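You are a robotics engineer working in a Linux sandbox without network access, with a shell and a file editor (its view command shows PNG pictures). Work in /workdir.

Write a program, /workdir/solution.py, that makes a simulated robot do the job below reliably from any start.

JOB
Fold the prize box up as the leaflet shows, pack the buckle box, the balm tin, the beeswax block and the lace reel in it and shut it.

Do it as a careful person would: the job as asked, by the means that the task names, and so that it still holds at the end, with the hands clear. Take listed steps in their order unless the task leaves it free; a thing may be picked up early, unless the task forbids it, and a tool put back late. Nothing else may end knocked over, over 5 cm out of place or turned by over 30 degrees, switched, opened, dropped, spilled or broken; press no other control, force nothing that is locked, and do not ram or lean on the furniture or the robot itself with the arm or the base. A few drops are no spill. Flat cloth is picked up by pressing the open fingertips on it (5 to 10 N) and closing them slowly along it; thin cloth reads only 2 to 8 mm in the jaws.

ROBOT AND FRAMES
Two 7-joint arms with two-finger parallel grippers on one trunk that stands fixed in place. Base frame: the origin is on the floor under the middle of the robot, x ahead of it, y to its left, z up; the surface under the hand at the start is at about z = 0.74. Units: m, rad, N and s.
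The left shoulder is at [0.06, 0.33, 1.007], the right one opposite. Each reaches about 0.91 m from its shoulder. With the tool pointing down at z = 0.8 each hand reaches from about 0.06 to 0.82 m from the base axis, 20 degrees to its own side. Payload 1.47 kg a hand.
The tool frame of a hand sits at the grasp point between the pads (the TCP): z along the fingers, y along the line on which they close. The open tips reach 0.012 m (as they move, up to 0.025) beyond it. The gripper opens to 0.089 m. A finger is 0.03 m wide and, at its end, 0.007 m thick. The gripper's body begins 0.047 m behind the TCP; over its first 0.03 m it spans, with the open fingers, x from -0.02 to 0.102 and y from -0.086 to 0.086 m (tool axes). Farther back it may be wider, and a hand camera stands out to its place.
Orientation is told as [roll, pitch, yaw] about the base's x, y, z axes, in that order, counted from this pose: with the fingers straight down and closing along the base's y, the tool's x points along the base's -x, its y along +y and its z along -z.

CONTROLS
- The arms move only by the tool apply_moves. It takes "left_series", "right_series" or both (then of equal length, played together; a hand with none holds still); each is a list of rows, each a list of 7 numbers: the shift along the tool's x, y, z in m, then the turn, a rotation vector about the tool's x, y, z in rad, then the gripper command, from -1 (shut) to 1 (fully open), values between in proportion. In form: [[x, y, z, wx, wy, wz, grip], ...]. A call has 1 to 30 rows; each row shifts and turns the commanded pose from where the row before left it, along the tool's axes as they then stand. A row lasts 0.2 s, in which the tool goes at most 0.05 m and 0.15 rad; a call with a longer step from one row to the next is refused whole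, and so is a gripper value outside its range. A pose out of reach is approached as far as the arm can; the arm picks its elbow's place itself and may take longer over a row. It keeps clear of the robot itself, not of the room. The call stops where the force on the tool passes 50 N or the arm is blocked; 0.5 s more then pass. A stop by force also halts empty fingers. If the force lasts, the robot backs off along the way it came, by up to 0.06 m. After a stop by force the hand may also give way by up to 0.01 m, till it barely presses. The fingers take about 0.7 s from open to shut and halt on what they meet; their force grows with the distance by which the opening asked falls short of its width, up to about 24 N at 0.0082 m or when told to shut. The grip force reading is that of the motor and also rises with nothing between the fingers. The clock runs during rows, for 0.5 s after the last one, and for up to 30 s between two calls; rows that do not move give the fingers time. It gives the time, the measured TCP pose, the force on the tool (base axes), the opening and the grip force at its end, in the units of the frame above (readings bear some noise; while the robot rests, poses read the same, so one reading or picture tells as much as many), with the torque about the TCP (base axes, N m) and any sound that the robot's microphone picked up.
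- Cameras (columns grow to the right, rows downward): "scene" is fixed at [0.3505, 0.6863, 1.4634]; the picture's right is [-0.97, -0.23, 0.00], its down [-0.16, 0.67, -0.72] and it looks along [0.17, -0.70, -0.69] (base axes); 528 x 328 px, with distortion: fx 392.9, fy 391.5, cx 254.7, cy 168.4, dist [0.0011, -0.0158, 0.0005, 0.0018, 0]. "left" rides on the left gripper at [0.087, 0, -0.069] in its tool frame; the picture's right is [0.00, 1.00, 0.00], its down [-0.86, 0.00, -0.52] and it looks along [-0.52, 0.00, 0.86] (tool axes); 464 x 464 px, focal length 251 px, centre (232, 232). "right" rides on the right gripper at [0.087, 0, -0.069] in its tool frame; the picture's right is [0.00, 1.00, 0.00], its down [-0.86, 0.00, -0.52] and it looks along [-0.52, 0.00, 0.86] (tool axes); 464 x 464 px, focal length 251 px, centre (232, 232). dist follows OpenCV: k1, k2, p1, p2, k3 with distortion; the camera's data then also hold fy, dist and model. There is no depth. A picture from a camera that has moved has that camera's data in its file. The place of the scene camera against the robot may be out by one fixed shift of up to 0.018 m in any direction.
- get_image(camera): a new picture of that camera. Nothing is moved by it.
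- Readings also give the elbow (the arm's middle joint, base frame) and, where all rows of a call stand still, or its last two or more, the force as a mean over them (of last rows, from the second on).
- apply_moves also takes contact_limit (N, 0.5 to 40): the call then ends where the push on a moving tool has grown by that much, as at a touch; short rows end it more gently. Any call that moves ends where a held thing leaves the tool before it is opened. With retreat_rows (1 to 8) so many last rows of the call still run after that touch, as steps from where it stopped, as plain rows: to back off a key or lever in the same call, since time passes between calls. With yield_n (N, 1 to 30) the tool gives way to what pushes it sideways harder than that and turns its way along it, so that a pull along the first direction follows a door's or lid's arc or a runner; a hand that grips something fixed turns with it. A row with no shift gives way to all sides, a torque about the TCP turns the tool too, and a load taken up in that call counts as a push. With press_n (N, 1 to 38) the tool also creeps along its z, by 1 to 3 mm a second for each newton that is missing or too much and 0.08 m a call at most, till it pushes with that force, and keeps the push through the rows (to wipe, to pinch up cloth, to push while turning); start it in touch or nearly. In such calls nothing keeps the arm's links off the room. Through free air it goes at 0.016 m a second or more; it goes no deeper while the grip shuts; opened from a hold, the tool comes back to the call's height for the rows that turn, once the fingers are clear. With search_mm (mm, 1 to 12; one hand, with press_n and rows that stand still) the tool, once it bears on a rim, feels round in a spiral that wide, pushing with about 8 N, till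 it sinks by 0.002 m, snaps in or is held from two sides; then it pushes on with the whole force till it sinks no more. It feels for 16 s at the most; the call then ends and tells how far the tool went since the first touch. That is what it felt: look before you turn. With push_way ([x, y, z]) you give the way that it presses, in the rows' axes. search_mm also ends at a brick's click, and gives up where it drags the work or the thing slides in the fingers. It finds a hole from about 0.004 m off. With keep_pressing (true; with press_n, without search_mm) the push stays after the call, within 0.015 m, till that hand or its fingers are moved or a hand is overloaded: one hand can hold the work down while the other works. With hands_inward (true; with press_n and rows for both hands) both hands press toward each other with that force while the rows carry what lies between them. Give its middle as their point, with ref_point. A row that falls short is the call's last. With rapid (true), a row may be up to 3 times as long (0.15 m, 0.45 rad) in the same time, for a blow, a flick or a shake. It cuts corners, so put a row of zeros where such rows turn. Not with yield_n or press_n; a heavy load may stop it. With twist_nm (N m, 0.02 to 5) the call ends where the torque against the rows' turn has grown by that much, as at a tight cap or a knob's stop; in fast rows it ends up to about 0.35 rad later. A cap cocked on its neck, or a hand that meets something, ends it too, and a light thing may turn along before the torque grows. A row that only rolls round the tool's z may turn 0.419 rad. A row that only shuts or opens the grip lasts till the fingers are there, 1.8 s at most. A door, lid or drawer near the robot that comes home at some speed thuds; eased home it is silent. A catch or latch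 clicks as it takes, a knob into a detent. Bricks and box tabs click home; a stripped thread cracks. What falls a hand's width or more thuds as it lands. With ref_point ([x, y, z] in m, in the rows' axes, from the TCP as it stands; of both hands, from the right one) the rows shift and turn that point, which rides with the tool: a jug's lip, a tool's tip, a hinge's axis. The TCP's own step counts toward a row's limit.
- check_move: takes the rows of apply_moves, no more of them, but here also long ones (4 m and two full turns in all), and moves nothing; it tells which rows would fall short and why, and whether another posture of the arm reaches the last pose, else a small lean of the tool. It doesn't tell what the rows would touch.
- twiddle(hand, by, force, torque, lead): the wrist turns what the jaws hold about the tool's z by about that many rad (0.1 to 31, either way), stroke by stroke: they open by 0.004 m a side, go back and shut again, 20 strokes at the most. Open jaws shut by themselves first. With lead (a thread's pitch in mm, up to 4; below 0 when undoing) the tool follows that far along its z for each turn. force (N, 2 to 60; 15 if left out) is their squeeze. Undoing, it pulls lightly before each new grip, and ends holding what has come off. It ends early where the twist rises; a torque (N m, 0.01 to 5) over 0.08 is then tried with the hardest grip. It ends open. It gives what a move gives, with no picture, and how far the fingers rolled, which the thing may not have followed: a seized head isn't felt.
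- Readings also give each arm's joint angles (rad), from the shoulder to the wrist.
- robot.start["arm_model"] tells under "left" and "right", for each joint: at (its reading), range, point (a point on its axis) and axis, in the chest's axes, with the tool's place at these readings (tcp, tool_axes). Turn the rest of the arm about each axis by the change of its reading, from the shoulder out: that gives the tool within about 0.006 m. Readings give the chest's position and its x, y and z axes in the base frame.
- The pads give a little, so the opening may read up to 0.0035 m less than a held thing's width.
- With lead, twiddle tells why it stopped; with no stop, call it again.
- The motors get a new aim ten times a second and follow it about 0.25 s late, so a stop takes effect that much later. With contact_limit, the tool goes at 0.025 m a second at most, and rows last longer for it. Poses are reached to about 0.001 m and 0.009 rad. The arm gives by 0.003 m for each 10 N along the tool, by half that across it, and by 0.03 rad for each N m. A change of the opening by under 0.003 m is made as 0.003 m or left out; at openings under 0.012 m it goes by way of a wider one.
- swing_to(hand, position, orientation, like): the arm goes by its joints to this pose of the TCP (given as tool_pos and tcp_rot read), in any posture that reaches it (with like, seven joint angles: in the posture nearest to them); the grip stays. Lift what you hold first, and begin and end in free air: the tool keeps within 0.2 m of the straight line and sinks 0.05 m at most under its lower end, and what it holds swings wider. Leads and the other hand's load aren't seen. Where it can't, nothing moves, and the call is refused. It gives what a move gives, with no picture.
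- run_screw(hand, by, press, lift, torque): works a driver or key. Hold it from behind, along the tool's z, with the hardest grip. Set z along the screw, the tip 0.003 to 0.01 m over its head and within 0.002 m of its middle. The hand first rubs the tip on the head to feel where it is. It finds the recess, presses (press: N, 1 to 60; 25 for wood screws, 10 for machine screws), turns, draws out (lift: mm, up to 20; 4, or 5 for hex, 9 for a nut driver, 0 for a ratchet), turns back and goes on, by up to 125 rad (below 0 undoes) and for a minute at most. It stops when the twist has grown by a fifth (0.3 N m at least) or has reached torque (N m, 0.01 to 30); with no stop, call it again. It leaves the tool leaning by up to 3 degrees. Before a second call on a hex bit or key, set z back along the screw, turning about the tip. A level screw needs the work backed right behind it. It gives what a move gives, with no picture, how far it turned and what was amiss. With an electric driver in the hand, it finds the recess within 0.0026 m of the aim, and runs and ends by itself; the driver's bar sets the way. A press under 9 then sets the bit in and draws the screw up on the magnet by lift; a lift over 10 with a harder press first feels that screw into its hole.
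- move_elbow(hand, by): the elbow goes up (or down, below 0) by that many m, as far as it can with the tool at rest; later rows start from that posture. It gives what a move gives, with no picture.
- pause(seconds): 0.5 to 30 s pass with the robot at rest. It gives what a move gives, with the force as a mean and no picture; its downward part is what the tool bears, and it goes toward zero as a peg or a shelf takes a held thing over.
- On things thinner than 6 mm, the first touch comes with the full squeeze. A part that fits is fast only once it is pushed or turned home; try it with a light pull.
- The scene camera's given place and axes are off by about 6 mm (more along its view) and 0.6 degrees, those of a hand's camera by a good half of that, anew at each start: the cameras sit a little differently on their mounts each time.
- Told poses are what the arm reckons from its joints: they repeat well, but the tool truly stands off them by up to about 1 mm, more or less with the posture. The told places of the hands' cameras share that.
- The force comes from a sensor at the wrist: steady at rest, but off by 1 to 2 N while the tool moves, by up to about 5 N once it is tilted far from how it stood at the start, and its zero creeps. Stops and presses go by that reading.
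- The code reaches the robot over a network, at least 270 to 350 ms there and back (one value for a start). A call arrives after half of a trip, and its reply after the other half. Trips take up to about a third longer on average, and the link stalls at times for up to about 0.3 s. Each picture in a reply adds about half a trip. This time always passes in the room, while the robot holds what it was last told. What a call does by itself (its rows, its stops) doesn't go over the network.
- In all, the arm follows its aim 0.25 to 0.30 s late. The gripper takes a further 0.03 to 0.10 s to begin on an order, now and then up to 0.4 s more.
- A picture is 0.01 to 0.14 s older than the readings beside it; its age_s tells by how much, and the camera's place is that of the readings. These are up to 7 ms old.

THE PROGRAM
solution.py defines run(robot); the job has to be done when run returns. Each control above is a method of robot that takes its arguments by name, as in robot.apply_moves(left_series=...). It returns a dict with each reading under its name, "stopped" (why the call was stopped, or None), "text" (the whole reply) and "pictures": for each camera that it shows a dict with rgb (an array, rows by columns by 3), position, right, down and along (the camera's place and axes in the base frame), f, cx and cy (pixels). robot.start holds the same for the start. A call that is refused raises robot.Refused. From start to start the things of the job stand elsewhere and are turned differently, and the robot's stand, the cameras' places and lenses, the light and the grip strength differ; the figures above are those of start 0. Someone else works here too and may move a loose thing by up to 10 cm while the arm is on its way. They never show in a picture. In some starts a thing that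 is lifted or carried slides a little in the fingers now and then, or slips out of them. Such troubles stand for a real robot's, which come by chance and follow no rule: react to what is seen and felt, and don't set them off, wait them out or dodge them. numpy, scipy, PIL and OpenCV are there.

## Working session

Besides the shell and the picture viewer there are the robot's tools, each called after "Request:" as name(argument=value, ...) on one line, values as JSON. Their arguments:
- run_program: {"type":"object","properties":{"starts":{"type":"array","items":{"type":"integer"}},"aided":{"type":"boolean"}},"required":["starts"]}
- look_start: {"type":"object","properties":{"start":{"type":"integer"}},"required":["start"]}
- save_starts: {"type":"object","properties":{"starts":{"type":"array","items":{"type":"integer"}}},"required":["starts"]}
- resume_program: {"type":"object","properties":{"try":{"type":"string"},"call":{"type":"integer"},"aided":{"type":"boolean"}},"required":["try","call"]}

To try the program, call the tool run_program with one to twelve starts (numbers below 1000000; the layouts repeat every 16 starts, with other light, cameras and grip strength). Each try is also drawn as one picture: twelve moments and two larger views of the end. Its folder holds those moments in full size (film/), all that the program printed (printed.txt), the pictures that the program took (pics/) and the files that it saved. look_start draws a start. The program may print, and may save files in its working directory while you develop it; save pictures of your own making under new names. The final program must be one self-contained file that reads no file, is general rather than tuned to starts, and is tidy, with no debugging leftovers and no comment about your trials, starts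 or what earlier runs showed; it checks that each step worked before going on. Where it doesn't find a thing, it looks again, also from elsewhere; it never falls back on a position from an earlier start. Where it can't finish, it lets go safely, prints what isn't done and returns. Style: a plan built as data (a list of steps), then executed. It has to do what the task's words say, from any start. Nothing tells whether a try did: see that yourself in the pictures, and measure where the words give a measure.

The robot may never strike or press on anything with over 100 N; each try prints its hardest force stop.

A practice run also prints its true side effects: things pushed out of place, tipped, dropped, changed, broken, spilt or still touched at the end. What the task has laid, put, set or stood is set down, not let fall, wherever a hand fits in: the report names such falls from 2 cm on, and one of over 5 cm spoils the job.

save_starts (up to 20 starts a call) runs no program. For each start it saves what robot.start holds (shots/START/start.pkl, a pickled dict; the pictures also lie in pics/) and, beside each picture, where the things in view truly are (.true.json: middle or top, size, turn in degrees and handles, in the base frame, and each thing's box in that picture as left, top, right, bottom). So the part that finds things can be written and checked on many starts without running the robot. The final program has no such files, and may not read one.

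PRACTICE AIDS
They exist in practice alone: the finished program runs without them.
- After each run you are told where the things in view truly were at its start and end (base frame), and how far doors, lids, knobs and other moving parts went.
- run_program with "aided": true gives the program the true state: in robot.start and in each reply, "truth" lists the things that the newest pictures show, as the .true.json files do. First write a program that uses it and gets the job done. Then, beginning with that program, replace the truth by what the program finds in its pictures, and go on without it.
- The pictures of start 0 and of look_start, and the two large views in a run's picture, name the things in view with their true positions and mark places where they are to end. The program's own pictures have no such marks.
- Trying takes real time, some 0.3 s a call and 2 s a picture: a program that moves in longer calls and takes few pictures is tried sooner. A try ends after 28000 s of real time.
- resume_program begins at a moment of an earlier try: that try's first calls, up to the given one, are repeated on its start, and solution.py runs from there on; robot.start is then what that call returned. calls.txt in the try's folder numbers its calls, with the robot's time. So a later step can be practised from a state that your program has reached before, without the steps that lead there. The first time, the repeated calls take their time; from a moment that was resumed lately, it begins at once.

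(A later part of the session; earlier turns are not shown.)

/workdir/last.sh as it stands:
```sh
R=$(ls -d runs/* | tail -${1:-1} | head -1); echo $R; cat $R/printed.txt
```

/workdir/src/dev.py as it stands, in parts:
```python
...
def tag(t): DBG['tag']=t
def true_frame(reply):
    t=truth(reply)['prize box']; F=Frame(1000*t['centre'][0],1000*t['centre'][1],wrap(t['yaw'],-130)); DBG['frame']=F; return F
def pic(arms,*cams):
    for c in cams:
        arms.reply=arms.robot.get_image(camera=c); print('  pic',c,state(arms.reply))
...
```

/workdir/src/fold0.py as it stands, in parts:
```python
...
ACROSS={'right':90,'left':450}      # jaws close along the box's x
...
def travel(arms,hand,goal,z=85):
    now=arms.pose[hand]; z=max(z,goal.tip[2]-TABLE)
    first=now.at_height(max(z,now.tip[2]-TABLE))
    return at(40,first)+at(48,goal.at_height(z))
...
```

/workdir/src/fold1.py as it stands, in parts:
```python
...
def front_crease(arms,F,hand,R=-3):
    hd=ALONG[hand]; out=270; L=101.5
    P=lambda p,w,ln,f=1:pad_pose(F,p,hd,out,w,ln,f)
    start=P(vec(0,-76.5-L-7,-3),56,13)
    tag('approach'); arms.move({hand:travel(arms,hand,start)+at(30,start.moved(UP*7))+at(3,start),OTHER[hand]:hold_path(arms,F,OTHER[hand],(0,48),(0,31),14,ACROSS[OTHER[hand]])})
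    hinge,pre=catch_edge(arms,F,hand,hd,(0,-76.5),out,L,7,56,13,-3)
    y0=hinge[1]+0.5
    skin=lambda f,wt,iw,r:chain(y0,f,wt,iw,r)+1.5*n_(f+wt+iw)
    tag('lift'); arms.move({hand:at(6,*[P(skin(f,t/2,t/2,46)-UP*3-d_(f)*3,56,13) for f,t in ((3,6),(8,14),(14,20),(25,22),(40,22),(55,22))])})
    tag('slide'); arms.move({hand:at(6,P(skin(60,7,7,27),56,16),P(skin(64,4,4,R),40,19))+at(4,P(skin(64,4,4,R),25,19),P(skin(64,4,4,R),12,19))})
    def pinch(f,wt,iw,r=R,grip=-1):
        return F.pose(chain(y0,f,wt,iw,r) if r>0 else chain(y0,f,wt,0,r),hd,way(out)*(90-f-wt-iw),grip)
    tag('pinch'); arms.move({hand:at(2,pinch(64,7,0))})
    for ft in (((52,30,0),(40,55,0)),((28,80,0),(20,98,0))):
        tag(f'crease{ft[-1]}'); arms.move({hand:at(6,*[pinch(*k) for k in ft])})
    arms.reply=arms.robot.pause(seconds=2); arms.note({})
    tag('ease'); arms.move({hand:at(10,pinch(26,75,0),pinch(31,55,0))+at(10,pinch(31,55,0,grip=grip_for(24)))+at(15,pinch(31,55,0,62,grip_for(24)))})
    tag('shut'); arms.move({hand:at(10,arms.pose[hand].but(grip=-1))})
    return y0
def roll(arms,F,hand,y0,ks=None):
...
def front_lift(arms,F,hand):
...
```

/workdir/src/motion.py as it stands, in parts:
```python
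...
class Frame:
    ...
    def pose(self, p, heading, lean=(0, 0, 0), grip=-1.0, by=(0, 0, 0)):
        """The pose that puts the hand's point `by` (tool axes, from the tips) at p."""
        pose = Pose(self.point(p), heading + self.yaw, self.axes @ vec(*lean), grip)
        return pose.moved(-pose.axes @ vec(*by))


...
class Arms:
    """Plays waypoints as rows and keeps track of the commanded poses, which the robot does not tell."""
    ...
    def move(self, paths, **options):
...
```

Request:
run_program(starts=[11], aided=true)

```text
start 11: the program ran to its end; ended at 232 s after 90 calls; force stops 0; side effects: none; picture: runs/030_start11/film.png
truly, at the start (base frame, m): prize box middle [0.411, -0.125, 0.741], turned -90.0 degrees; buckle box middle [0.55, 0.165, 0.762], turned -147.0 degrees; prize box inside top [0.412, -0.125, 0.743], turned -90.0 degrees; balm tin middle [0.491, 0.258, 0.762], turned -147.0 degrees; beeswax block middle [0.406, 0.204, 0.761], turned -147.0 degrees; lace reel middle [0.466, 0.111, 0.762], turned -147.0 degrees; prize box back wall middle [0.512, -0.124, 0.741], turned to -0.0 degrees (shut 90.0, open 0.0); prize box left back ear middle [0.511, -0.008, 0.741], turned to 0.0 degrees (shut 90.0, open 0.0); prize box left side middle [0.41, -0.009, 0.741], turned to 0.0 degrees (shut 90.0, open 0.0); prize box lid middle [0.608, -0.124, 0.741], turned to 0.0 degrees (shut 90.0, open 0.0); prize box right back ear middle [0.512, -0.24, 0.741], turned to 0.0 degrees (shut 90.0, open 0.0); prize box right side middle [0.411, -0.241, 0.741], turned to 0.0 degrees (shut 90.0, open 0.0); prize box left lid wing middle [0.611, -0.018, 0.741], turned to 0.0 degrees (shut 90.0, open 0.0); prize box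 front wall middle [0.309, -0.125, 0.741], turned to -0.0 degrees (shut 90.0, open 0.0); prize box right lid wing middle [0.611, -0.23, 0.741], turned to 0.0 degrees (shut 90.0, open 0.0); small prize board middle [0.481, 0.18, 0.746], turned -147.0 degrees
truly, at the end (base frame, m): prize box middle [0.366, -0.122, 0.742], turned -90.0 degrees; buckle box middle [0.55, 0.165, 0.762], turned -147.0 degrees; prize box inside top [0.368, -0.122, 0.743], turned -90.0 degrees; balm tin middle [0.491, 0.258, 0.762], turned -147.0 degrees; beeswax block middle [0.406, 0.204, 0.761], turned -147.0 degrees; lace reel middle [0.466, 0.111, 0.762], turned -147.0 degrees; prize box left back ear middle [0.443, -0.058, 0.766], turned to 82.5 degrees (shut 90.0, open 0.0); prize box right front ear middle [0.292, -0.184, 0.766], turned to 87.7 degrees (shut 90.0, open 0.0); prize box inner wall middle [0.281, -0.122, 0.801], turned to 33.8 degrees (shut 90.0, open 0.0); prize box right side middle [0.366, -0.214, 0.766], turned to 90.5 degrees (shut 90.0, open 0.0); prize box left side middle [0.366, -0.031, 0.766], turned to 90.5 degrees (shut 90.0, open 0.0); prize box wall top middle [0.26, -0.122, 0.784], turned to 56.6 degrees (shut 90.0, open 0.0); prize box front wall middle [0.274, -0.122, 0.761], turned to 52.0 degrees (shut 90.0, open 0.0); prize box back wall middle [0.467, -0.122, 0.742], turned to 0.1 degrees (shut 90.0, open 0.0); prize box right back ear middle [0.442, -0.186, 0.766], turned to 84.3 degrees (shut 90.0, open 0.0); prize box left front ear middle [0.292, -0.06, 0.766], turned to 87.7 degrees (shut 90.0, open 0.0)
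truly, parts that move: prize box back wall turns from 90 (shut) to 0 (open) degrees: -0 at the start, -0 to 0.2 on the way, 0.1 at the end; prize box left back ear turns from 90 (shut) to 0 (open) degrees: 0 at the start, -53.5 to 144.4 on the way, 82.5 at the end; prize box left side turns from 90 (shut) to 0 (open) degrees: 0 at the start, 0 to 153.1 on the way, 90.5 at the end; prize box lid turns from 90 (shut) to 0 (open) degrees: 0 at the start, 0 to 0 on the way, -0 at the end; prize box right back ear turns from 90 (shut) to 0 (open) degrees: 0 at the start, -52 to 148.1 on the way, 84.3 at the end; prize box right side turns from 90 (shut) to 0 (open) degrees: 0 at the start, 0 to 152.7 on the way, 90.5 at the end; prize box left lid wing turns from 90 (shut) to 0 (open) degrees: 0 at the start, 0 to 0 on the way, 0 at the end; prize box front wall turns from 90 (shut) to 0 (open) degrees: -0 at the start, -0 to 90.7 on the way, 52 at the end
p t=192.0 lF(-0.3,0.5,21.5) R(-0.1,-56.2,95.6) e0.6/0.3 w50 rF(0.5,-1.4,0.5) box(1,2,1) 0/0 RFE=88 LFE=88 FW=80 WT=7 IW=6 
break(90, 8, 7) t=193.3 lF(-0.2,0.6,21.4) R(-0.3,-45.8,95.3) e0.7/0.4 w40 rF(-1.0,-1.6,-0.4) box(1,2,1) 0/0 LFE=90 FW=90 
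break(92, 20, 10) t=194.8 lF(0.0,0.7,21.5) R(0.2,-33.1,91.2) e0.8/0.5 w40 rF(-1.3,-4.2,1.2) box(1,2,1) 0/0 RFE=90 WT=18 IW=13 
break(92, 35, 9) t=196.1 lF(-0.1,0.7,21.5) R(-0.0,-24.6,85.3) e0.8/0.6 w40 rF(0.4,-3.9,1.5) box(1,2,1) 0/0 LFE=92 WT=33 
break(92, 50, 8) t=197.4 lF(0.0,1.0,21.2) R(-0.1,-18.1,77.8) e1.0/0.5 w40 rF(-0.6,-3.7,2.2) box(1,2,1) 0/0 WT=47 
off t=200.2 lF(-0.5,0.8,21.6) R(-0.3,-102.1,108.0) e0.5/0.2 w40 box(1,2,1) 0/0 RFE=85 LFE=83 FW=50 WT=21 IW=1 
in(65, 28, 3) t=206.7 lF(-0.1,0.7,21.5) R(-0.3,-103.1,77.3) e0.3/0.1 box(1,2,1) 0/0 RFE=87 LFE=86 FW=68 
in(85, 36, 6) t=209.4 lF(-0.1,0.9,21.3) R(0.3,-62.5,81.7) e0.5/0.1 rF(-0.2,-1.5,0.1) box(1,2,1) 0/0 RFE=90 LFE=91 FW=90 WT=27 IW=3 
in(90, 50, 8) t=211.1 lF(-0.2,0.9,21.5) R(0.1,-47.5,74.4) e1.0/0.2 rF(-0.3,-3.5,1.5) box(1,2,1) 0/0 LFE=93 WT=45 IW=10 
in(90, 65, 8) t=212.6 lF(-0.3,1.1,21.2) R(-0.0,-41.6,65.3) e0.7/0.2 rF(0.5,-2.6,2.6) box(1,2,1) 0/0 RFE=93 WT=59 IW=11 
in(90, 80, 10) t=214.3 lF(-0.2,1.2,21.2) R(-0.6,-32.2,54.8) e1.8/0.2 rF(-0.6,-1.7,2.9) box(1,2,1) 0/0 LS=87 LFE=96 WT=76 
in(90, 88, 20) t=215.8 lF(-0.2,0.8,21.6) R(-1.0,-26.3,42.6) e2.3/0.3 rF(-0.6,-1.1,3.4) box(1,2,1) 0/0 RS=90 LS=90 LFE=94 WT=92 
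in(90, 90, 35) t=217.2 lF(-0.1,0.8,21.6) R(-1.1,-29.0,33.7) e4.1/0.5 rF(0.0,0.1,4.8) box(1,2,1) 0/0 WT=98 IW=18 
in(90, 90, 50) t=218.6 lF(-0.1,0.8,21.8) R(-1.3,-33.8,25.2) e4.4/0.5 rF(0.4,0.9,5.1) box(1,2,1) 0/0 LFE=92 IW=33 
in(90, 90, 65) t=220.1 lF(-0.2,0.9,21.4) R(-0.8,-37.8,14.6) e4.9/0.5 rF(0.5,2.2,4.1) box(1,2,1) 0/0 RFE=91 IW=48 
in(90, 90, 80) t=221.4 lF(-0.3,0.5,21.7) R(-1.0,-42.5,10.7) e8.5/0.5 rF(0.7,6.7,7.1) box(1,2,1) 0/0 LFE=90 IW=58 
in(90, 90, 90) t=222.7 lF(-0.5,0.1,22.0) R(-1.3,-45.1,11.0) e12.5/1.2 rF(1.2,11.4,7.2) box(1,2,1) 0/0 FW=89 IW=62 
in(90, 90, 90, 3) t=223.8 lF(-1.7,-2.4,23.2) R(-1.6,-47.4,11.2) e13.2/1.5 rF(1.3,14.2,6.3) box(1,-0,1) 0/0 
in(90, 90, 90, 6) t=225.0 lF(-2.3,-3.5,23.6) R(-1.6,-48.6,11.5) e15.0/1.5 rF(2.4,15.9,6.2) box(1,-1,1) 0/0 
  pic right box(1,-1,1) 0/0
let t=227.3 lF(-1.9,-3.3,23.2) R(-0.6,-46.1,12.1) e2.2/0.4 rF(-1.4,1.9,1.6) box(1,-1,1) 0/0 WT=96 IW=58 
out t=229.2 lF(-2.7,-3.0,23.6) R(0.2,-47.9,89.9) e0.3/0.2 box(1,-1,1) 0/0 RFE=88 LFE=88 FW=52 WT=57 IW=34 
  pic right box(-1,-2,2) 0/0
```

```bash
cd /workdir; sh last.sh | cut -c1-170 | head -n -22
```

```text
runs/030_start11
drag t=13.4 R(0.4,-56.0,60.8) e1.6/0.2 box(-2,-43,2) 0/0 
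  pic right box(-2,-43,2) 0/0
[ 368. -123.  740.] -90.0
drag t=17.0 R(149.9,-0.2,119.8) e0.3/0.4 box(0,0,2) 0/0 
   edge at -0.1 preload 6.3 z -0.3
over t=33.7 lF(-4.1,-2.9,19.9) R(92.5,-0.6,68.6) e0.9/0.2 w26 box(-1,1,1) 0/0 RS=52 
over t=35.2 lF(-3.8,-2.6,19.4) R(92.2,-0.8,69.1) e0.7/0.1 box(-1,1,1) 0/0 
crease t=41.3 lF(-3.0,-1.4,18.6) R(66.8,-0.1,20.8) e5.9/0.2 rF(11.8,-4.7,14.5) box(-1,1,1) 0/0 RS=145 RFE=-21 RBE=-21 
crease t=45.1 lF(-3.2,-1.5,18.6) rF(8.7,-3.2,9.9) box(-1,1,1) 0/0 RS=149 RFE=-36 RBE=-36 
   est 148.7 aim 158
crease t=46.2 lF(-3.4,-1.4,18.8) R(65.0,0.2,18.6) e4.6/0.3 rF(8.1,-3.6,10.5) box(-1,1,1) 0/0 RFE=-39 RBE=-39 
crease t=50.1 lF(-3.3,-1.5,18.7) rF(6.5,-2.4,8.0) box(-2,1,1) 0/0 RS=152 RFE=-50 RBE=-49 
   est 151.6 aim 160.3
crease t=56.0 lF(-3.3,-1.5,18.7) rF(6.3,-2.1,7.1) box(-2,1,1) 0/0 RFE=-52 RBE=-52 
ease t=59.1 lF(-3.4,-1.4,18.7) R(121.5,0.0,69.6) e0.7/0.2 box(-2,1,1) 0/0 RS=91 RFE=-28 RBE=-28 
   edge at 2.0 preload 6.2 z -0.9
over t=78.4 L(-94.1,-0.9,68.3) e1.1/0.4 w26 rF(1.2,-2.9,30.3) box(-2,0,1) 0/0 LS=52 
over t=79.7 L(-94.5,-0.5,68.6) e0.6/0.3 rF(0.9,-2.6,30.3) box(-2,0,1) 0/0 
crease t=85.8 L(-68.7,0.3,21.5) e6.4/0.4 lF(-11.6,-3.9,12.5) rF(1.5,-2.4,30.1) box(-2,0,1) 0/0 LS=145 LFE=-21 LBE=-21 
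crease t=89.6 lF(-9.3,-2.4,8.9) rF(1.7,-2.4,29.7) box(-2,1,1) 0/0 LS=148 LFE=-32 LBE=-32 
   est 147.7 aim 158
crease t=91.0 L(-67.0,0.5,19.3) e5.6/0.4 lF(-9.8,-1.8,9.6) rF(1.8,-2.5,29.8) box(-2,1,1) 0/0 LS=149 LFE=-38 LBE=-38 
crease t=94.9 lF(-7.5,-1.3,7.0) rF(1.8,-2.3,29.6) box(-2,1,1) 0/0 LS=152 LFE=-51 LBE=-51 
   est 151.6 aim 161.0
crease t=100.8 lF(-6.6,-1.0,6.2) rF(2.0,-2.0,29.8) box(-1,1,1) 0/0 LFE=-54 LBE=-54 
ease t=104.1 L(-123.1,-0.2,70.0) e0.3/0.1 rF(1.9,-2.1,29.8) box(-1,1,1) 0/0 LS=91 LFE=-28 LBE=-28 
ear t=113.5 L(-59.0,-55.5,13.5) e0.7/0.1 lF(0.9,0.2,0.0) rF(1.8,-2.1,29.8) box(-2,1,1) 0/0 LS=87 LFE=142 
ear t=117.4 rF(1.8,-2.1,29.8) box(-2,1,1) 0/0 
back t=119.9 L(-76.7,-105.8,70.1) e0.3/0.2 rF(1.6,-1.6,28.7) box(-2,1,1) 0/0 LFE=81 
ear t=127.7 L(-58.7,55.3,13.6) e0.4/0.2 rF(1.2,-1.7,29.2) box(-2,1,1) 0/0 LS=88 LBE=144 
ear t=131.6 rF(1.4,-2.0,29.5) box(-2,1,1) 0/0 
back t=134.2 L(-77.4,105.2,69.1) e1.3/0.2 rF(1.3,-1.3,28.6) box(-2,1,1) 0/0 LBE=83 
ear t=146.2 lF(-3.2,-2.2,11.3) R(58.8,54.9,13.4) e0.6/0.2 box(-1,0,1) 0/0 RS=87 RBE=148 
ear t=150.2 lF(-3.0,-2.1,11.1) box(-1,0,1) 0/0 
back t=152.7 lF(-2.6,-1.9,10.5) R(77.1,105.4,69.4) e0.8/0.1 box(-1,0,1) 0/0 RBE=84 
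ear t=160.3 lF(-2.5,-1.6,11.4) R(58.4,-54.8,14.5) e0.7/0.1 rF(-1.0,-0.2,0.6) box(0,0,1) 0/0 RFE=146 
ear t=164.2 lF(-2.4,-1.7,10.9) rF(-1.1,-0.4,0.3) box(0,0,1) 0/0 
back t=166.9 lF(-2.5,-1.5,10.3) R(76.8,-105.8,69.3) e0.8/0.0 box(0,0,1) 0/0 RFE=83 
square t=171.9 L(-107.3,0.6,37.0) e0.7/0.1 R(107.5,0.0,36.7) e0.6/0.3 box(0,0,2) 0/0 RS=91 LS=92 
square1 t=173.8 L(-124.4,0.7,79.9) e1.0/0.1 R(124.0,-0.1,79.9) e0.3/0.3 box(0,0,2) 0/0 
  pic right box(0,0,2) 0/0
   edge at -1.8 preload 2.6 z -3.0
lift t=190.1 lF(-0.2,0.4,21.6) R(0.4,-86.7,89.3) e0.8/0.3 w56 rF(0.1,-1.4,-1.1) box(1,2,1) 0/0 RS=87 LS=85 RFE=86 LFE=85 FW=57 WT=9 IW=8 
up t=192.0 lF(-0.3,0.5,21.5) R(-0.1,-56.2,95.6) e0.6/0.3 w50 rF(0.5,-1.4,0.5) box(1,2,1) 0/0 RFE=88 LFE=88 FW=80 WT=7 IW=6 
```

```bash
cd /workdir; python3 - <<'E'
s=open('src/fold1.py').read()
s=s.replace("(0,48),(0,31),14,ACROSS","(0,48),(0,31),20,ACROSS")
open('src/fold1.py','w').write(s)
E
cat > e9.py <<'E'
def run(robot):
    arms=Arms(robot); F=true_frame(robot.start)
    y0=front_lift(arms,F,'right')
    roll(arms,F,'right',y0,((65,28,3),(85,36,6),(90,50,8),(90,80,10),(90,90,35),(90,90,55,0,38),(90,90,68,0,37),(90,83,82,2,33),(90,76,94,4,30),(90,73,102,6,28),(90,72,108,7,26),(90,72,108,10,25),(90,80,100,10,30),(90,90,90,10,33)))
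    tag('apart'); arms.move({'right':travel(arms,'right',F.pose((90,-50,130),0)),'left':travel(arms,'left',F.pose((-60,60,130),450))})
    pic(arms,'right')
E
grep -n image runs/030_start11/calls.txt; cat src/motion.py src/dev.py src/fold0.py src/fold1.py e9.py > solution.py; python3 -c "import solution"
```

```text
4:4 13.8 s get_image
59:59 174.1 s get_image
86:86 225.3 s get_image
90:90 232.1 s get_image
```

```bash
cd /workdir && cat src/motion.py && cat src/dev.py && cat src/fold0.py
```

```text
import numpy as np
import cv2
from scipy.spatial.transform import Rotation

# Lengths are in mm and angles in degrees, except where the robot is spoken to.
HANDS = ("left", "right")
TABLE = 740.0
TIP = 24.5                      # shut finger tips beyond the TCP
SIDE = 15.0                     # half the width of a finger
DOWN = np.diag([-1.0, 1.0, -1.0])
UP = np.array([0.0, 0.0, 1.0])


def vec(*a):
    return np.array(a, float)


def sin(a):
    return np.sin(np.radians(a))


def cos(a):
    return np.cos(np.radians(a))


def way(heading):
    return vec(cos(heading), sin(heading), 0)


def turn(rotvec):
    return Rotation.from_rotvec(np.radians(rotvec)).as_matrix()


def grip_for(width):
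    return width / 44.35 - 1


def wrap(a, middle=0.0):
    return (a - middle + 180.0) % 360.0 - 180.0 + middle


class Pose:
    """A hand: where its shut tips are, the heading of its camera side, its lean and its grip."""

    def __init__(self, tip, heading, lean=(0, 0, 0), grip=-1.0):
        self.tip, self.heading, self.lean, self.grip = vec(*tip), heading, vec(*lean), grip

    @property
    def axes(self):
        return turn(np.cross(UP, self.lean)) @ turn(UP * (self.heading - 180)) @ DOWN

    @property
    def tcp(self):
        return self.tip - TIP * self.axes[:, 2]

    def turned(self, axes):
        """This pose with these tool axes; its heading stays within half a turn."""
        back = -axes[:, 2]
        lean = vec(back[0], back[1], 0) * np.degrees(np.arccos(min(back[2], 1))) / max(np.hypot(*back[:2]), 1e-9)
        side = turn(-np.cross(UP, lean)) @ axes[:, 0]
        return self.but(heading=wrap(np.degrees(np.arctan2(side[1], side[0])), self.heading), lean=lean)

    def but(self, **changes):
        return Pose(**{**vars(self), **changes})

    def moved(self, by):
        return self.but(tip=self.tip + by)

    def at_height(self, z):
        return self.but(tip=vec(self.tip[0], self.tip[1], TABLE + z))

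    def toward(self, other, s):
        return Pose(self.tip + s * (other.tip - self.tip), self.heading + s * (other.heading - self.heading),
                    self.lean + s * (other.lean - self.lean), other.grip)


class Frame:
    """The box's own frame: x to its right side, y to its lid, z up from the table."""

    def __init__(self, x, y, yaw):
        self.origin, self.yaw, self.axes = vec(x, y, TABLE), yaw, turn(UP * yaw)

    def point(self, p):
        return self.origin + np.asarray(p, float) @ self.axes.T

    def local(self, p):
        return (np.asarray(p, float) - self.origin) @ self.axes

    def pose(self, p, heading, lean=(0, 0, 0), grip=-1.0, by=(0, 0, 0)):
        """The pose that puts the hand's point `by` (tool axes, from the tips) at p."""
        pose = Pose(self.point(p), heading + self.yaw, self.axes @ vec(*lean), grip)
        return pose.moved(-pose.axes @ vec(*by))


class Trouble(Exception):
    pass


class Arms:
    """Plays waypoints as rows and keeps track of the commanded poses, which the robot does not tell."""

    READING = np.diag([0.6, 0.6, 0.6, 0.3, 0.3, 0.3]) ** 2

    def __init__(self, robot):
        self.robot, self.reply, self.pose, self.doubt = robot, robot.start, {}, {}
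        for hand in HANDS:
            roll = np.degrees(self.reply[hand + "_joint angles"][6])
            grip = -1.0 if self.width(hand) < 4 else min(1.0, grip_for(self.width(hand)))
            self.pose[hand] = Pose((0, 0, 0), 330 + roll if hand == "left" else 40 - roll, grip=grip)
            self.restart(hand)

    def measured(self, hand):
        axes = Rotation.from_euler("xyz", self.reply[hand + "_tcp_rot"]).as_matrix() @ DOWN
        return self.pose[hand].turned(axes).but(tip=1000 * vec(*self.reply[hand + "_tool_pos"]) + TIP * axes[:, 2])

    def restart(self, hand):
        self.pose[hand], self.doubt[hand] = self.measured(hand), self.READING.copy()

    def track(self, hand, went):
        """Kalman step: in free air the reading shows where the commanded pose lies."""
        carry = np.eye(6)
        carry[:3, 3:] = np.radians(np.cross(went, np.eye(3)))
        self.doubt[hand] = doubt = carry @ self.doubt[hand] @ carry.T + 0.01 * self.READING
        pose, seen = self.pose[hand], self.measured(hand)
        miss = vec(*seen.tip - pose.tip, *Rotation.from_matrix(seen.axes @ pose.axes.T).as_rotvec(degrees=True))
        if np.linalg.norm(self.force(hand)) < 1.2:
            gain = doubt @ np.linalg.inv(doubt + self.READING)
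            fix = gain @ miss
            self.pose[hand] = pose.moved(fix[:3]).turned(turn(fix[3:]) @ pose.axes)
            self.doubt[hand] = doubt - gain @ doubt

    def force(self, hand):
        return vec(*self.reply[hand + "_ft_force"])

    def width(self, hand):
        return 1000 * self.reply[hand + "_width"]

    def sample(self, paths):
        """Poses row by row for {hand: [(pose, mm per row), ...]}; a hand that is done waits."""
        series = {}
        for hand, path in paths.items():
            now, poses = self.pose[hand], []
            for goal, step in path:
                swing = abs(goal.heading - now.heading) + np.linalg.norm(goal.lean - now.lean)
                shift = max(np.linalg.norm(goal.tcp - now.tcp), np.linalg.norm(goal.tip - now.tip))
                n = max(1, int(np.ceil(max(shift / step, swing / 8.4) - 1e-6)))
                poses += [now.toward(goal, (i + 1) / n) for i in range(n)]
                now = goal
            series[hand] = poses
        n = max(map(len, series.values()))
        return {hand: poses + poses[-1:] * (n - len(poses)) for hand, poses in series.items()}

    def rows(self, hand, poses):
        rows = []
        for a, b in zip([self.pose[hand]] + poses, poses):
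            shift = a.axes.T @ (b.tcp - a.tcp) / 1000
            rows.append([float(v) for v in (*shift, *Rotation.from_matrix(a.axes.T @ b.axes).as_rotvec(), b.grip)])
        return rows

    def move(self, paths, **options):
        series = self.sample(paths)
        for i in range(0, len(next(iter(series.values()))), 30):
            part = {hand: poses[i:i + 30] for hand, poses in series.items()}
            self.reply = self.robot.apply_moves(**{h + "_series": self.rows(h, p) for h, p in part.items()}, **options)
            went = {hand: poses[-1].tip - self.pose[hand].tip for hand, poses in part.items()}
            self.pose.update({hand: poses[-1] for hand, poses in part.items()})
            self.note(part)
            if self.reply["stopped"]:
                for hand in HANDS:
                    self.restart(hand)
                if "contact_limit" not in options:
                    raise Trouble("a move was stopped: " + self.reply["stopped"])
                return False
            short = [hand for hand in part if hand + " hand out of reach" in self.reply["text"]]
            for hand in short:
                self.restart(hand)
            if short:
                raise Trouble("the " + short[0] + " hand did not reach its place")
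            for hand in part:
                self.track(hand, went[hand])
        return True

    def note(self, part):
        pass


def at(step, *poses):
    return [(pose, step) for pose in poses]

import pickle
np.set_printoptions(suppress=True,linewidth=200)
SH={'prize box right side':'RS','prize box left side':'LS','prize box right front ear':'RFE','prize box left front ear':'LFE','prize box right back ear':'RBE','prize box left back ear':'LBE','prize box front wall':'FW','prize box wall top':'WT','prize box inner wall':'IW','prize box back wall':'BW','prize box lid':'LID','prize box lid flap':'FL','prize box right lid wing':'RW','prize box left lid wing':'LW'}
QUIET=('turn','edge','fold','apart','approach','ear0','crease0','shut','square0','behind','hold')
DBG={'frame':None,'tag':'','log':[]}
def truth(reply): return {t['name']:t for t in reply.get('truth',[])}
def state(reply):
    T=truth(reply); F=DBG['frame']; o=''
    if 'prize box' in T and F is not None:
        t=T['prize box']; c=F.local(1000*vec(*t['centre'])); o+=f"box({c[0]:.0f},{c[1]:.0f},{c[2]:.0f}) {wrap(t['yaw']-F.yaw):.0f}/{t.get('tilt')}"
    for k,v in SH.items():
        if k in T and abs(T[k]['now']-DBG.setdefault('ang',{}).get(k,0))>=1.5: o+=f" {v}={T[k]['now']:.0f}"; DBG['ang'][k]=T[k]['now']
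    return o
def _note(self,part):
    keep=dict(DBG.get('ang',{})); F=DBG['frame'] or Frame(0,0,0); o=f"{DBG['tag']} t={self.reply['clock']}"
    for h in HANDS:
        f=self.force(h)@F.axes; m=self.measured(h); c=self.pose[h]
        if h in part:
            t=F.local(m.tip); er=np.degrees(Rotation.from_matrix(m.axes.T@c.axes).magnitude())
            o+=f" {h[0].upper()}({t[0]:.1f},{t[1]:.1f},{t[2]:.1f}) e{np.linalg.norm(m.tip-c.tip):.1f}/{er:.1f}"
            if c.grip>-1: o+=f" w{self.width(h):.0f}"
        if np.linalg.norm(f)>0.9: o+=f" {h[0]}F({f[0]:.1f},{f[1]:.1f},{f[2]:.1f})"
    notes=' | '.join(l for l in self.reply['text'].split('\n') if not l.startswith(('left_','right_','clock','chest','left joints','right joints')))
    notes=notes.replace("the force on the tool changed by as much as was asked; the commanded pose now lies on the row's line, as far along as the tool got",'touch')
    o+=' '+state(self.reply)+' '+notes[:260]
    if not DBG['tag'].startswith(QUIET) or notes: print(o)
    else: DBG['ang']=dict(keep)
    DBG['log'].append({k:v for k,v in self.reply.items() if k!='pictures'})
Arms.note=_note
def tag(t): DBG['tag']=t
def true_frame(reply):
    t=truth(reply)['prize box']; F=Frame(1000*t['centre'][0],1000*t['centre'][1],wrap(t['yaw'],-130)); DBG['frame']=F; return F
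def pic(arms,*cams):
    for c in cams:
        arms.reply=arms.robot.get_image(camera=c); print('  pic',c,state(arms.reply))
def savelog(): pickle.dump(DBG['log'],open('log.pkl','wb'))

SG={'right':1,'left':-1}; OTHER={'right':'left','left':'right'}
ACROSS={'right':90,'left':450}      # jaws close along the box's x
ALONG={'right':0,'left':540}        # jaws close along the box's y
def grip_for(w): return w/44.35-1
def tip_at(g): return np.interp(g,[-1,-.5,0,.5,1],[24.5,25,23.3,19.3,12.1])-TIP
def pad_pose(F,p,heading,out,w,lean=0,finger=1):
    """pad tip of the finger on side `out` (finger=1) or the opposite one (-1) at p"""
    s=finger*np.sign(way(heading-90)@way(out)); g=grip_for(w)
    return F.pose(p,heading,way(out)*lean,g,by=(0,s*w/2,tip_at(g)))
def on_flap(hinge,out,a,r,off=0):
    u=way(out); return vec(*hinge,1.5)+r*(cos(a)*u+sin(a)*UP)+(1.5+off)*(sin(a)*u-cos(a)*UP)
def lowest(pose):
    return SIDE*abs(pose.axes[2,0])+6.5*abs(pose.axes[2,1])
def travel(arms,hand,goal,z=85):
    now=arms.pose[hand]; z=max(z,goal.tip[2]-TABLE)
    first=now.at_height(max(z,now.tip[2]-TABLE))
    return at(40,first)+at(48,goal.at_height(z))
def hold_path(arms,F,hand,spot,lean,sink=11,heading=None):
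    p=F.pose((*spot,2),ALONG[hand] if heading is None else heading,(*lean,0)); p=p.moved(UP*lowest(p))
    return travel(arms,hand,p)+at(30,p.moved(UP*6))+at(5,p.moved(-UP*sink))
def catch_edge(arms,F,hand,heading,hinge,out,L,push,w,lean,z):
    u=way(out); P=lambda r,z:pad_pose(F,vec(*hinge,z)+u*r,heading,out,w,lean)
    z+=max(0,arms.force(hand)[2]-4)/3.3
    o=OTHER[hand]; ease=arms.pose[o].moved(arms.force(o)*vec(1,1,0)/2.6)
    r=L-2
    for i in range(5):
        tag('edge'); arms.move({hand:at(3,P(r,z)) if i else at(3,P(L+7,z),P(r,z)),o:at(2,ease)})
        f=arms.force(hand)@F.axes@u
        if f>push-1.5: break
        r-=min(4,(push-f)/2)
    m=arms.measured(hand); edge=r+(m.tip-arms.pose[hand].tip)@F.axes@u+(arms.width(hand)-w)/2
    print('   edge at',round(edge-L,1),'preload',round(edge-r,1),'z',round(z,1))
    return vec(*hinge)+u[:2]*(edge-L),edge-r
def lift(arms,F,hand,heading,hinge,out,L,push,hold=None,w=50,lean=4.5,extra=0,top=72,z=-1):
    u=way(out); P=lambda p,w=w,ln=lean:pad_pose(F,p,heading,out,w,ln)
    start=P(vec(*hinge,z)+u*(L+7))
    paths={hand:travel(arms,hand,start)+at(30,start.moved(UP*7))+at(3,start)}
    if hold: paths[OTHER[hand]]=hold_path(arms,F,OTHER[hand],*hold)
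    tag('approach'); arms.move(paths)
    hinge,pre=catch_edge(arms,F,hand,heading,hinge,out,L,push,w,lean,z)
    G=lambda a:P(on_flap(hinge,out,a,L-np.interp(a,[0,15,45,72],[pre,pre+extra,pre+extra,4+extra]))+UP*(z+1),w,np.interp(a,[30,72],[lean,18]))
    for aa in ((5,10,15,20),(30,40,50),(60,top)):
        tag(f'fold{aa[-1]}'); arms.move({hand:at(5,*[G(a) for a in aa])})
    return hinge
def fold(arms,F,hand,heading,hinge,out,L,push,top,r2,hold=None,w=50,wait=3):
    hinge=lift(arms,F,hand,heading,hinge,out,L,push,hold)
    H=lambda a,r=r2,w=w:pad_pose(F,on_flap(hinge,out,a,r),heading,out,w,np.interp(a,[72,110],[18,24]))
    tag('slide'); arms.move({hand:at(5,H(76))})
    tag('over'); arms.move({hand:at(6,*[H(a,r2,np.interp(a,[80,120],[w,26])) for a in np.linspace(85,top,7)])})
    arms.reply=arms.robot.pause(seconds=wait); arms.note({})
    tag('away'); arms.move({hand:at(10,H((top+100)/2,(r2+L)/2,26),H(100,L+3,26),H(95,L+15,26))})
def roll_over(arms,F,hand):
    hd=ALONG[hand]; out=270; L=102.5
    P=lambda p,w,ln,f=1:pad_pose(F,p,hd,out,w,ln,f)
    start=P(vec(0,-76.5-L-7,-3),56,9)
    tag('approach'); arms.move({hand:travel(arms,hand,start)+at(30,start.moved(UP*7))+at(3,start),OTHER[hand]:hold_path(arms,F,OTHER[hand],(0,42),(0,28),12,ACROSS[OTHER[hand]])})
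    hinge,pre=catch_edge(arms,F,hand,hd,(0,-76.5),out,L,7,56,9,-3)
    y0=hinge[1]+1
    d=lambda a:vec(0,-cos(a),sin(a)); n=lambda a:vec(0,-sin(a),-cos(a))
    W=lambda f:vec(0,y0,1.5)+49*d(f)
    def chain(f,t,r,iw=None):
        iw=min(12,t/2) if iw is None else iw
        return W(f)+6.7*d(f+t-iw)+(r-6.7)*d(f+t)+1.5*n(f+t)
    for ft in (((3,6),(8,14),(14,20),(25,22),(40,22),(55,22)),):
        tag(f'edge{ft[-1]}'); arms.move({hand:at(6,*[P(chain(f,t,53.5)-UP*3-d(f)*3,56,np.interp(f,[10,55],[9,13])) for f,t in ft])})
    tag('slide'); arms.move({hand:at(5,P(chain(57,20,33),56,13))+at(4,P(chain(57,20,33),30,13),P(chain(57,20,33),14,13))})
    def pinch(f,t): return F.pose(chain(f,t,33)-1.5*n(f+t),hd,way(out)*(90-f-t))
    tag('pinch'); arms.move({hand:at(2,pinch(57,20))})
    for ft in (((50,35),(44,50)),((40,70),(40,90))):
        tag(f'crease{ft[-1]}'); arms.move({hand:at(10,*[pinch(*k) for k in ft])})
    tag('open'); arms.move({hand:at(4,P(chain(42,88,35),14,-40),P(chain(44,86,36),32,-35))})
    tag('rise'); arms.move({hand:at(10,P(chain(54,82,38),32,10))})
    tag('shut'); arms.move({hand:at(4,P(chain(60,88,37),16,14),P(chain(63,94,36),0,14))})
    def press(f,t,iw,r,ln,more=0):
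        pose=F.pose((0,0,0),hd,way(out)*ln); m=F.axes@n(f+t)
        corners=[vec(0,y,z) for y,z in((6.5,0),(-6.5,0),(13,-7),(-13,-7))]
        h=np.array([-(pose.axes@c)@m for c in corners]); wt=np.exp((h-h.max())/0.7); by=wt@corners/wt.sum()
        return F.pose(chain(f,t,r,iw)-more*n(f+t),hd,way(out)*ln,by=by)
    for k in ((64,97,12,42,5),(76,92,12,42,0),(88,84,12,42,0),(89,95,14,42,0),(89,105,20,42,0),(89,118,30,42,-4),(89,135,45,42,-8),(90,155,65,42,-12),(90,168,78,42,-15),(90,175,85,42,-15),(90,180,90,42,-15),(90,180,90,42,-15,3)):
        tag(f'in{k[:2]}'); arms.move({hand:at(3,press(*k))})
        if k[1] in(84,135): pic(arms,'right')
    pic(arms,'right')
    tag('let'); arms.move({hand:at(5,arms.pose[hand].moved(F.axes@vec(0,14,6)))})
    tag('out'); arms.move({hand:at(20,arms.pose[hand].at_height(90).but(lean=vec(0,0,0)))})
def ear(arms,F,hand,end,top=130,z=14):
    sg=SG[hand]; o=vec(sg*93,end*73.2,0)
    def G(a,off=0):
        d=vec(-sg*sin(a),end*cos(a),0); n=vec(sg*cos(a),end*sin(a),0)
        corner=vec(SIDE*np.clip(n[0]*3,-1,1),13*np.clip(n[1]*3,-1,1),0); sup=SIDE*abs(n[0])+13*abs(n[1])
        p=o+36*d+corner; p=p+n*(sup+1.5+off-(p-o)@n)
        return F.pose(p+UP*z,ALONG[hand])
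    tag('ear0'); arms.move({hand:travel(arms,hand,G(0,20),70)+at(25,G(0,20))})
    for aa in ((0,15,30,45,60,75,90,105,120,top),):
        tag(f'ear{aa[-1]}'); arms.move({hand:at(12,*[G(a) for a in aa])})
    tag('back'); arms.move({hand:at(20,*[G(a) for a in (110,90,70,55)])+at(30,G(55).at_height(70))})
```

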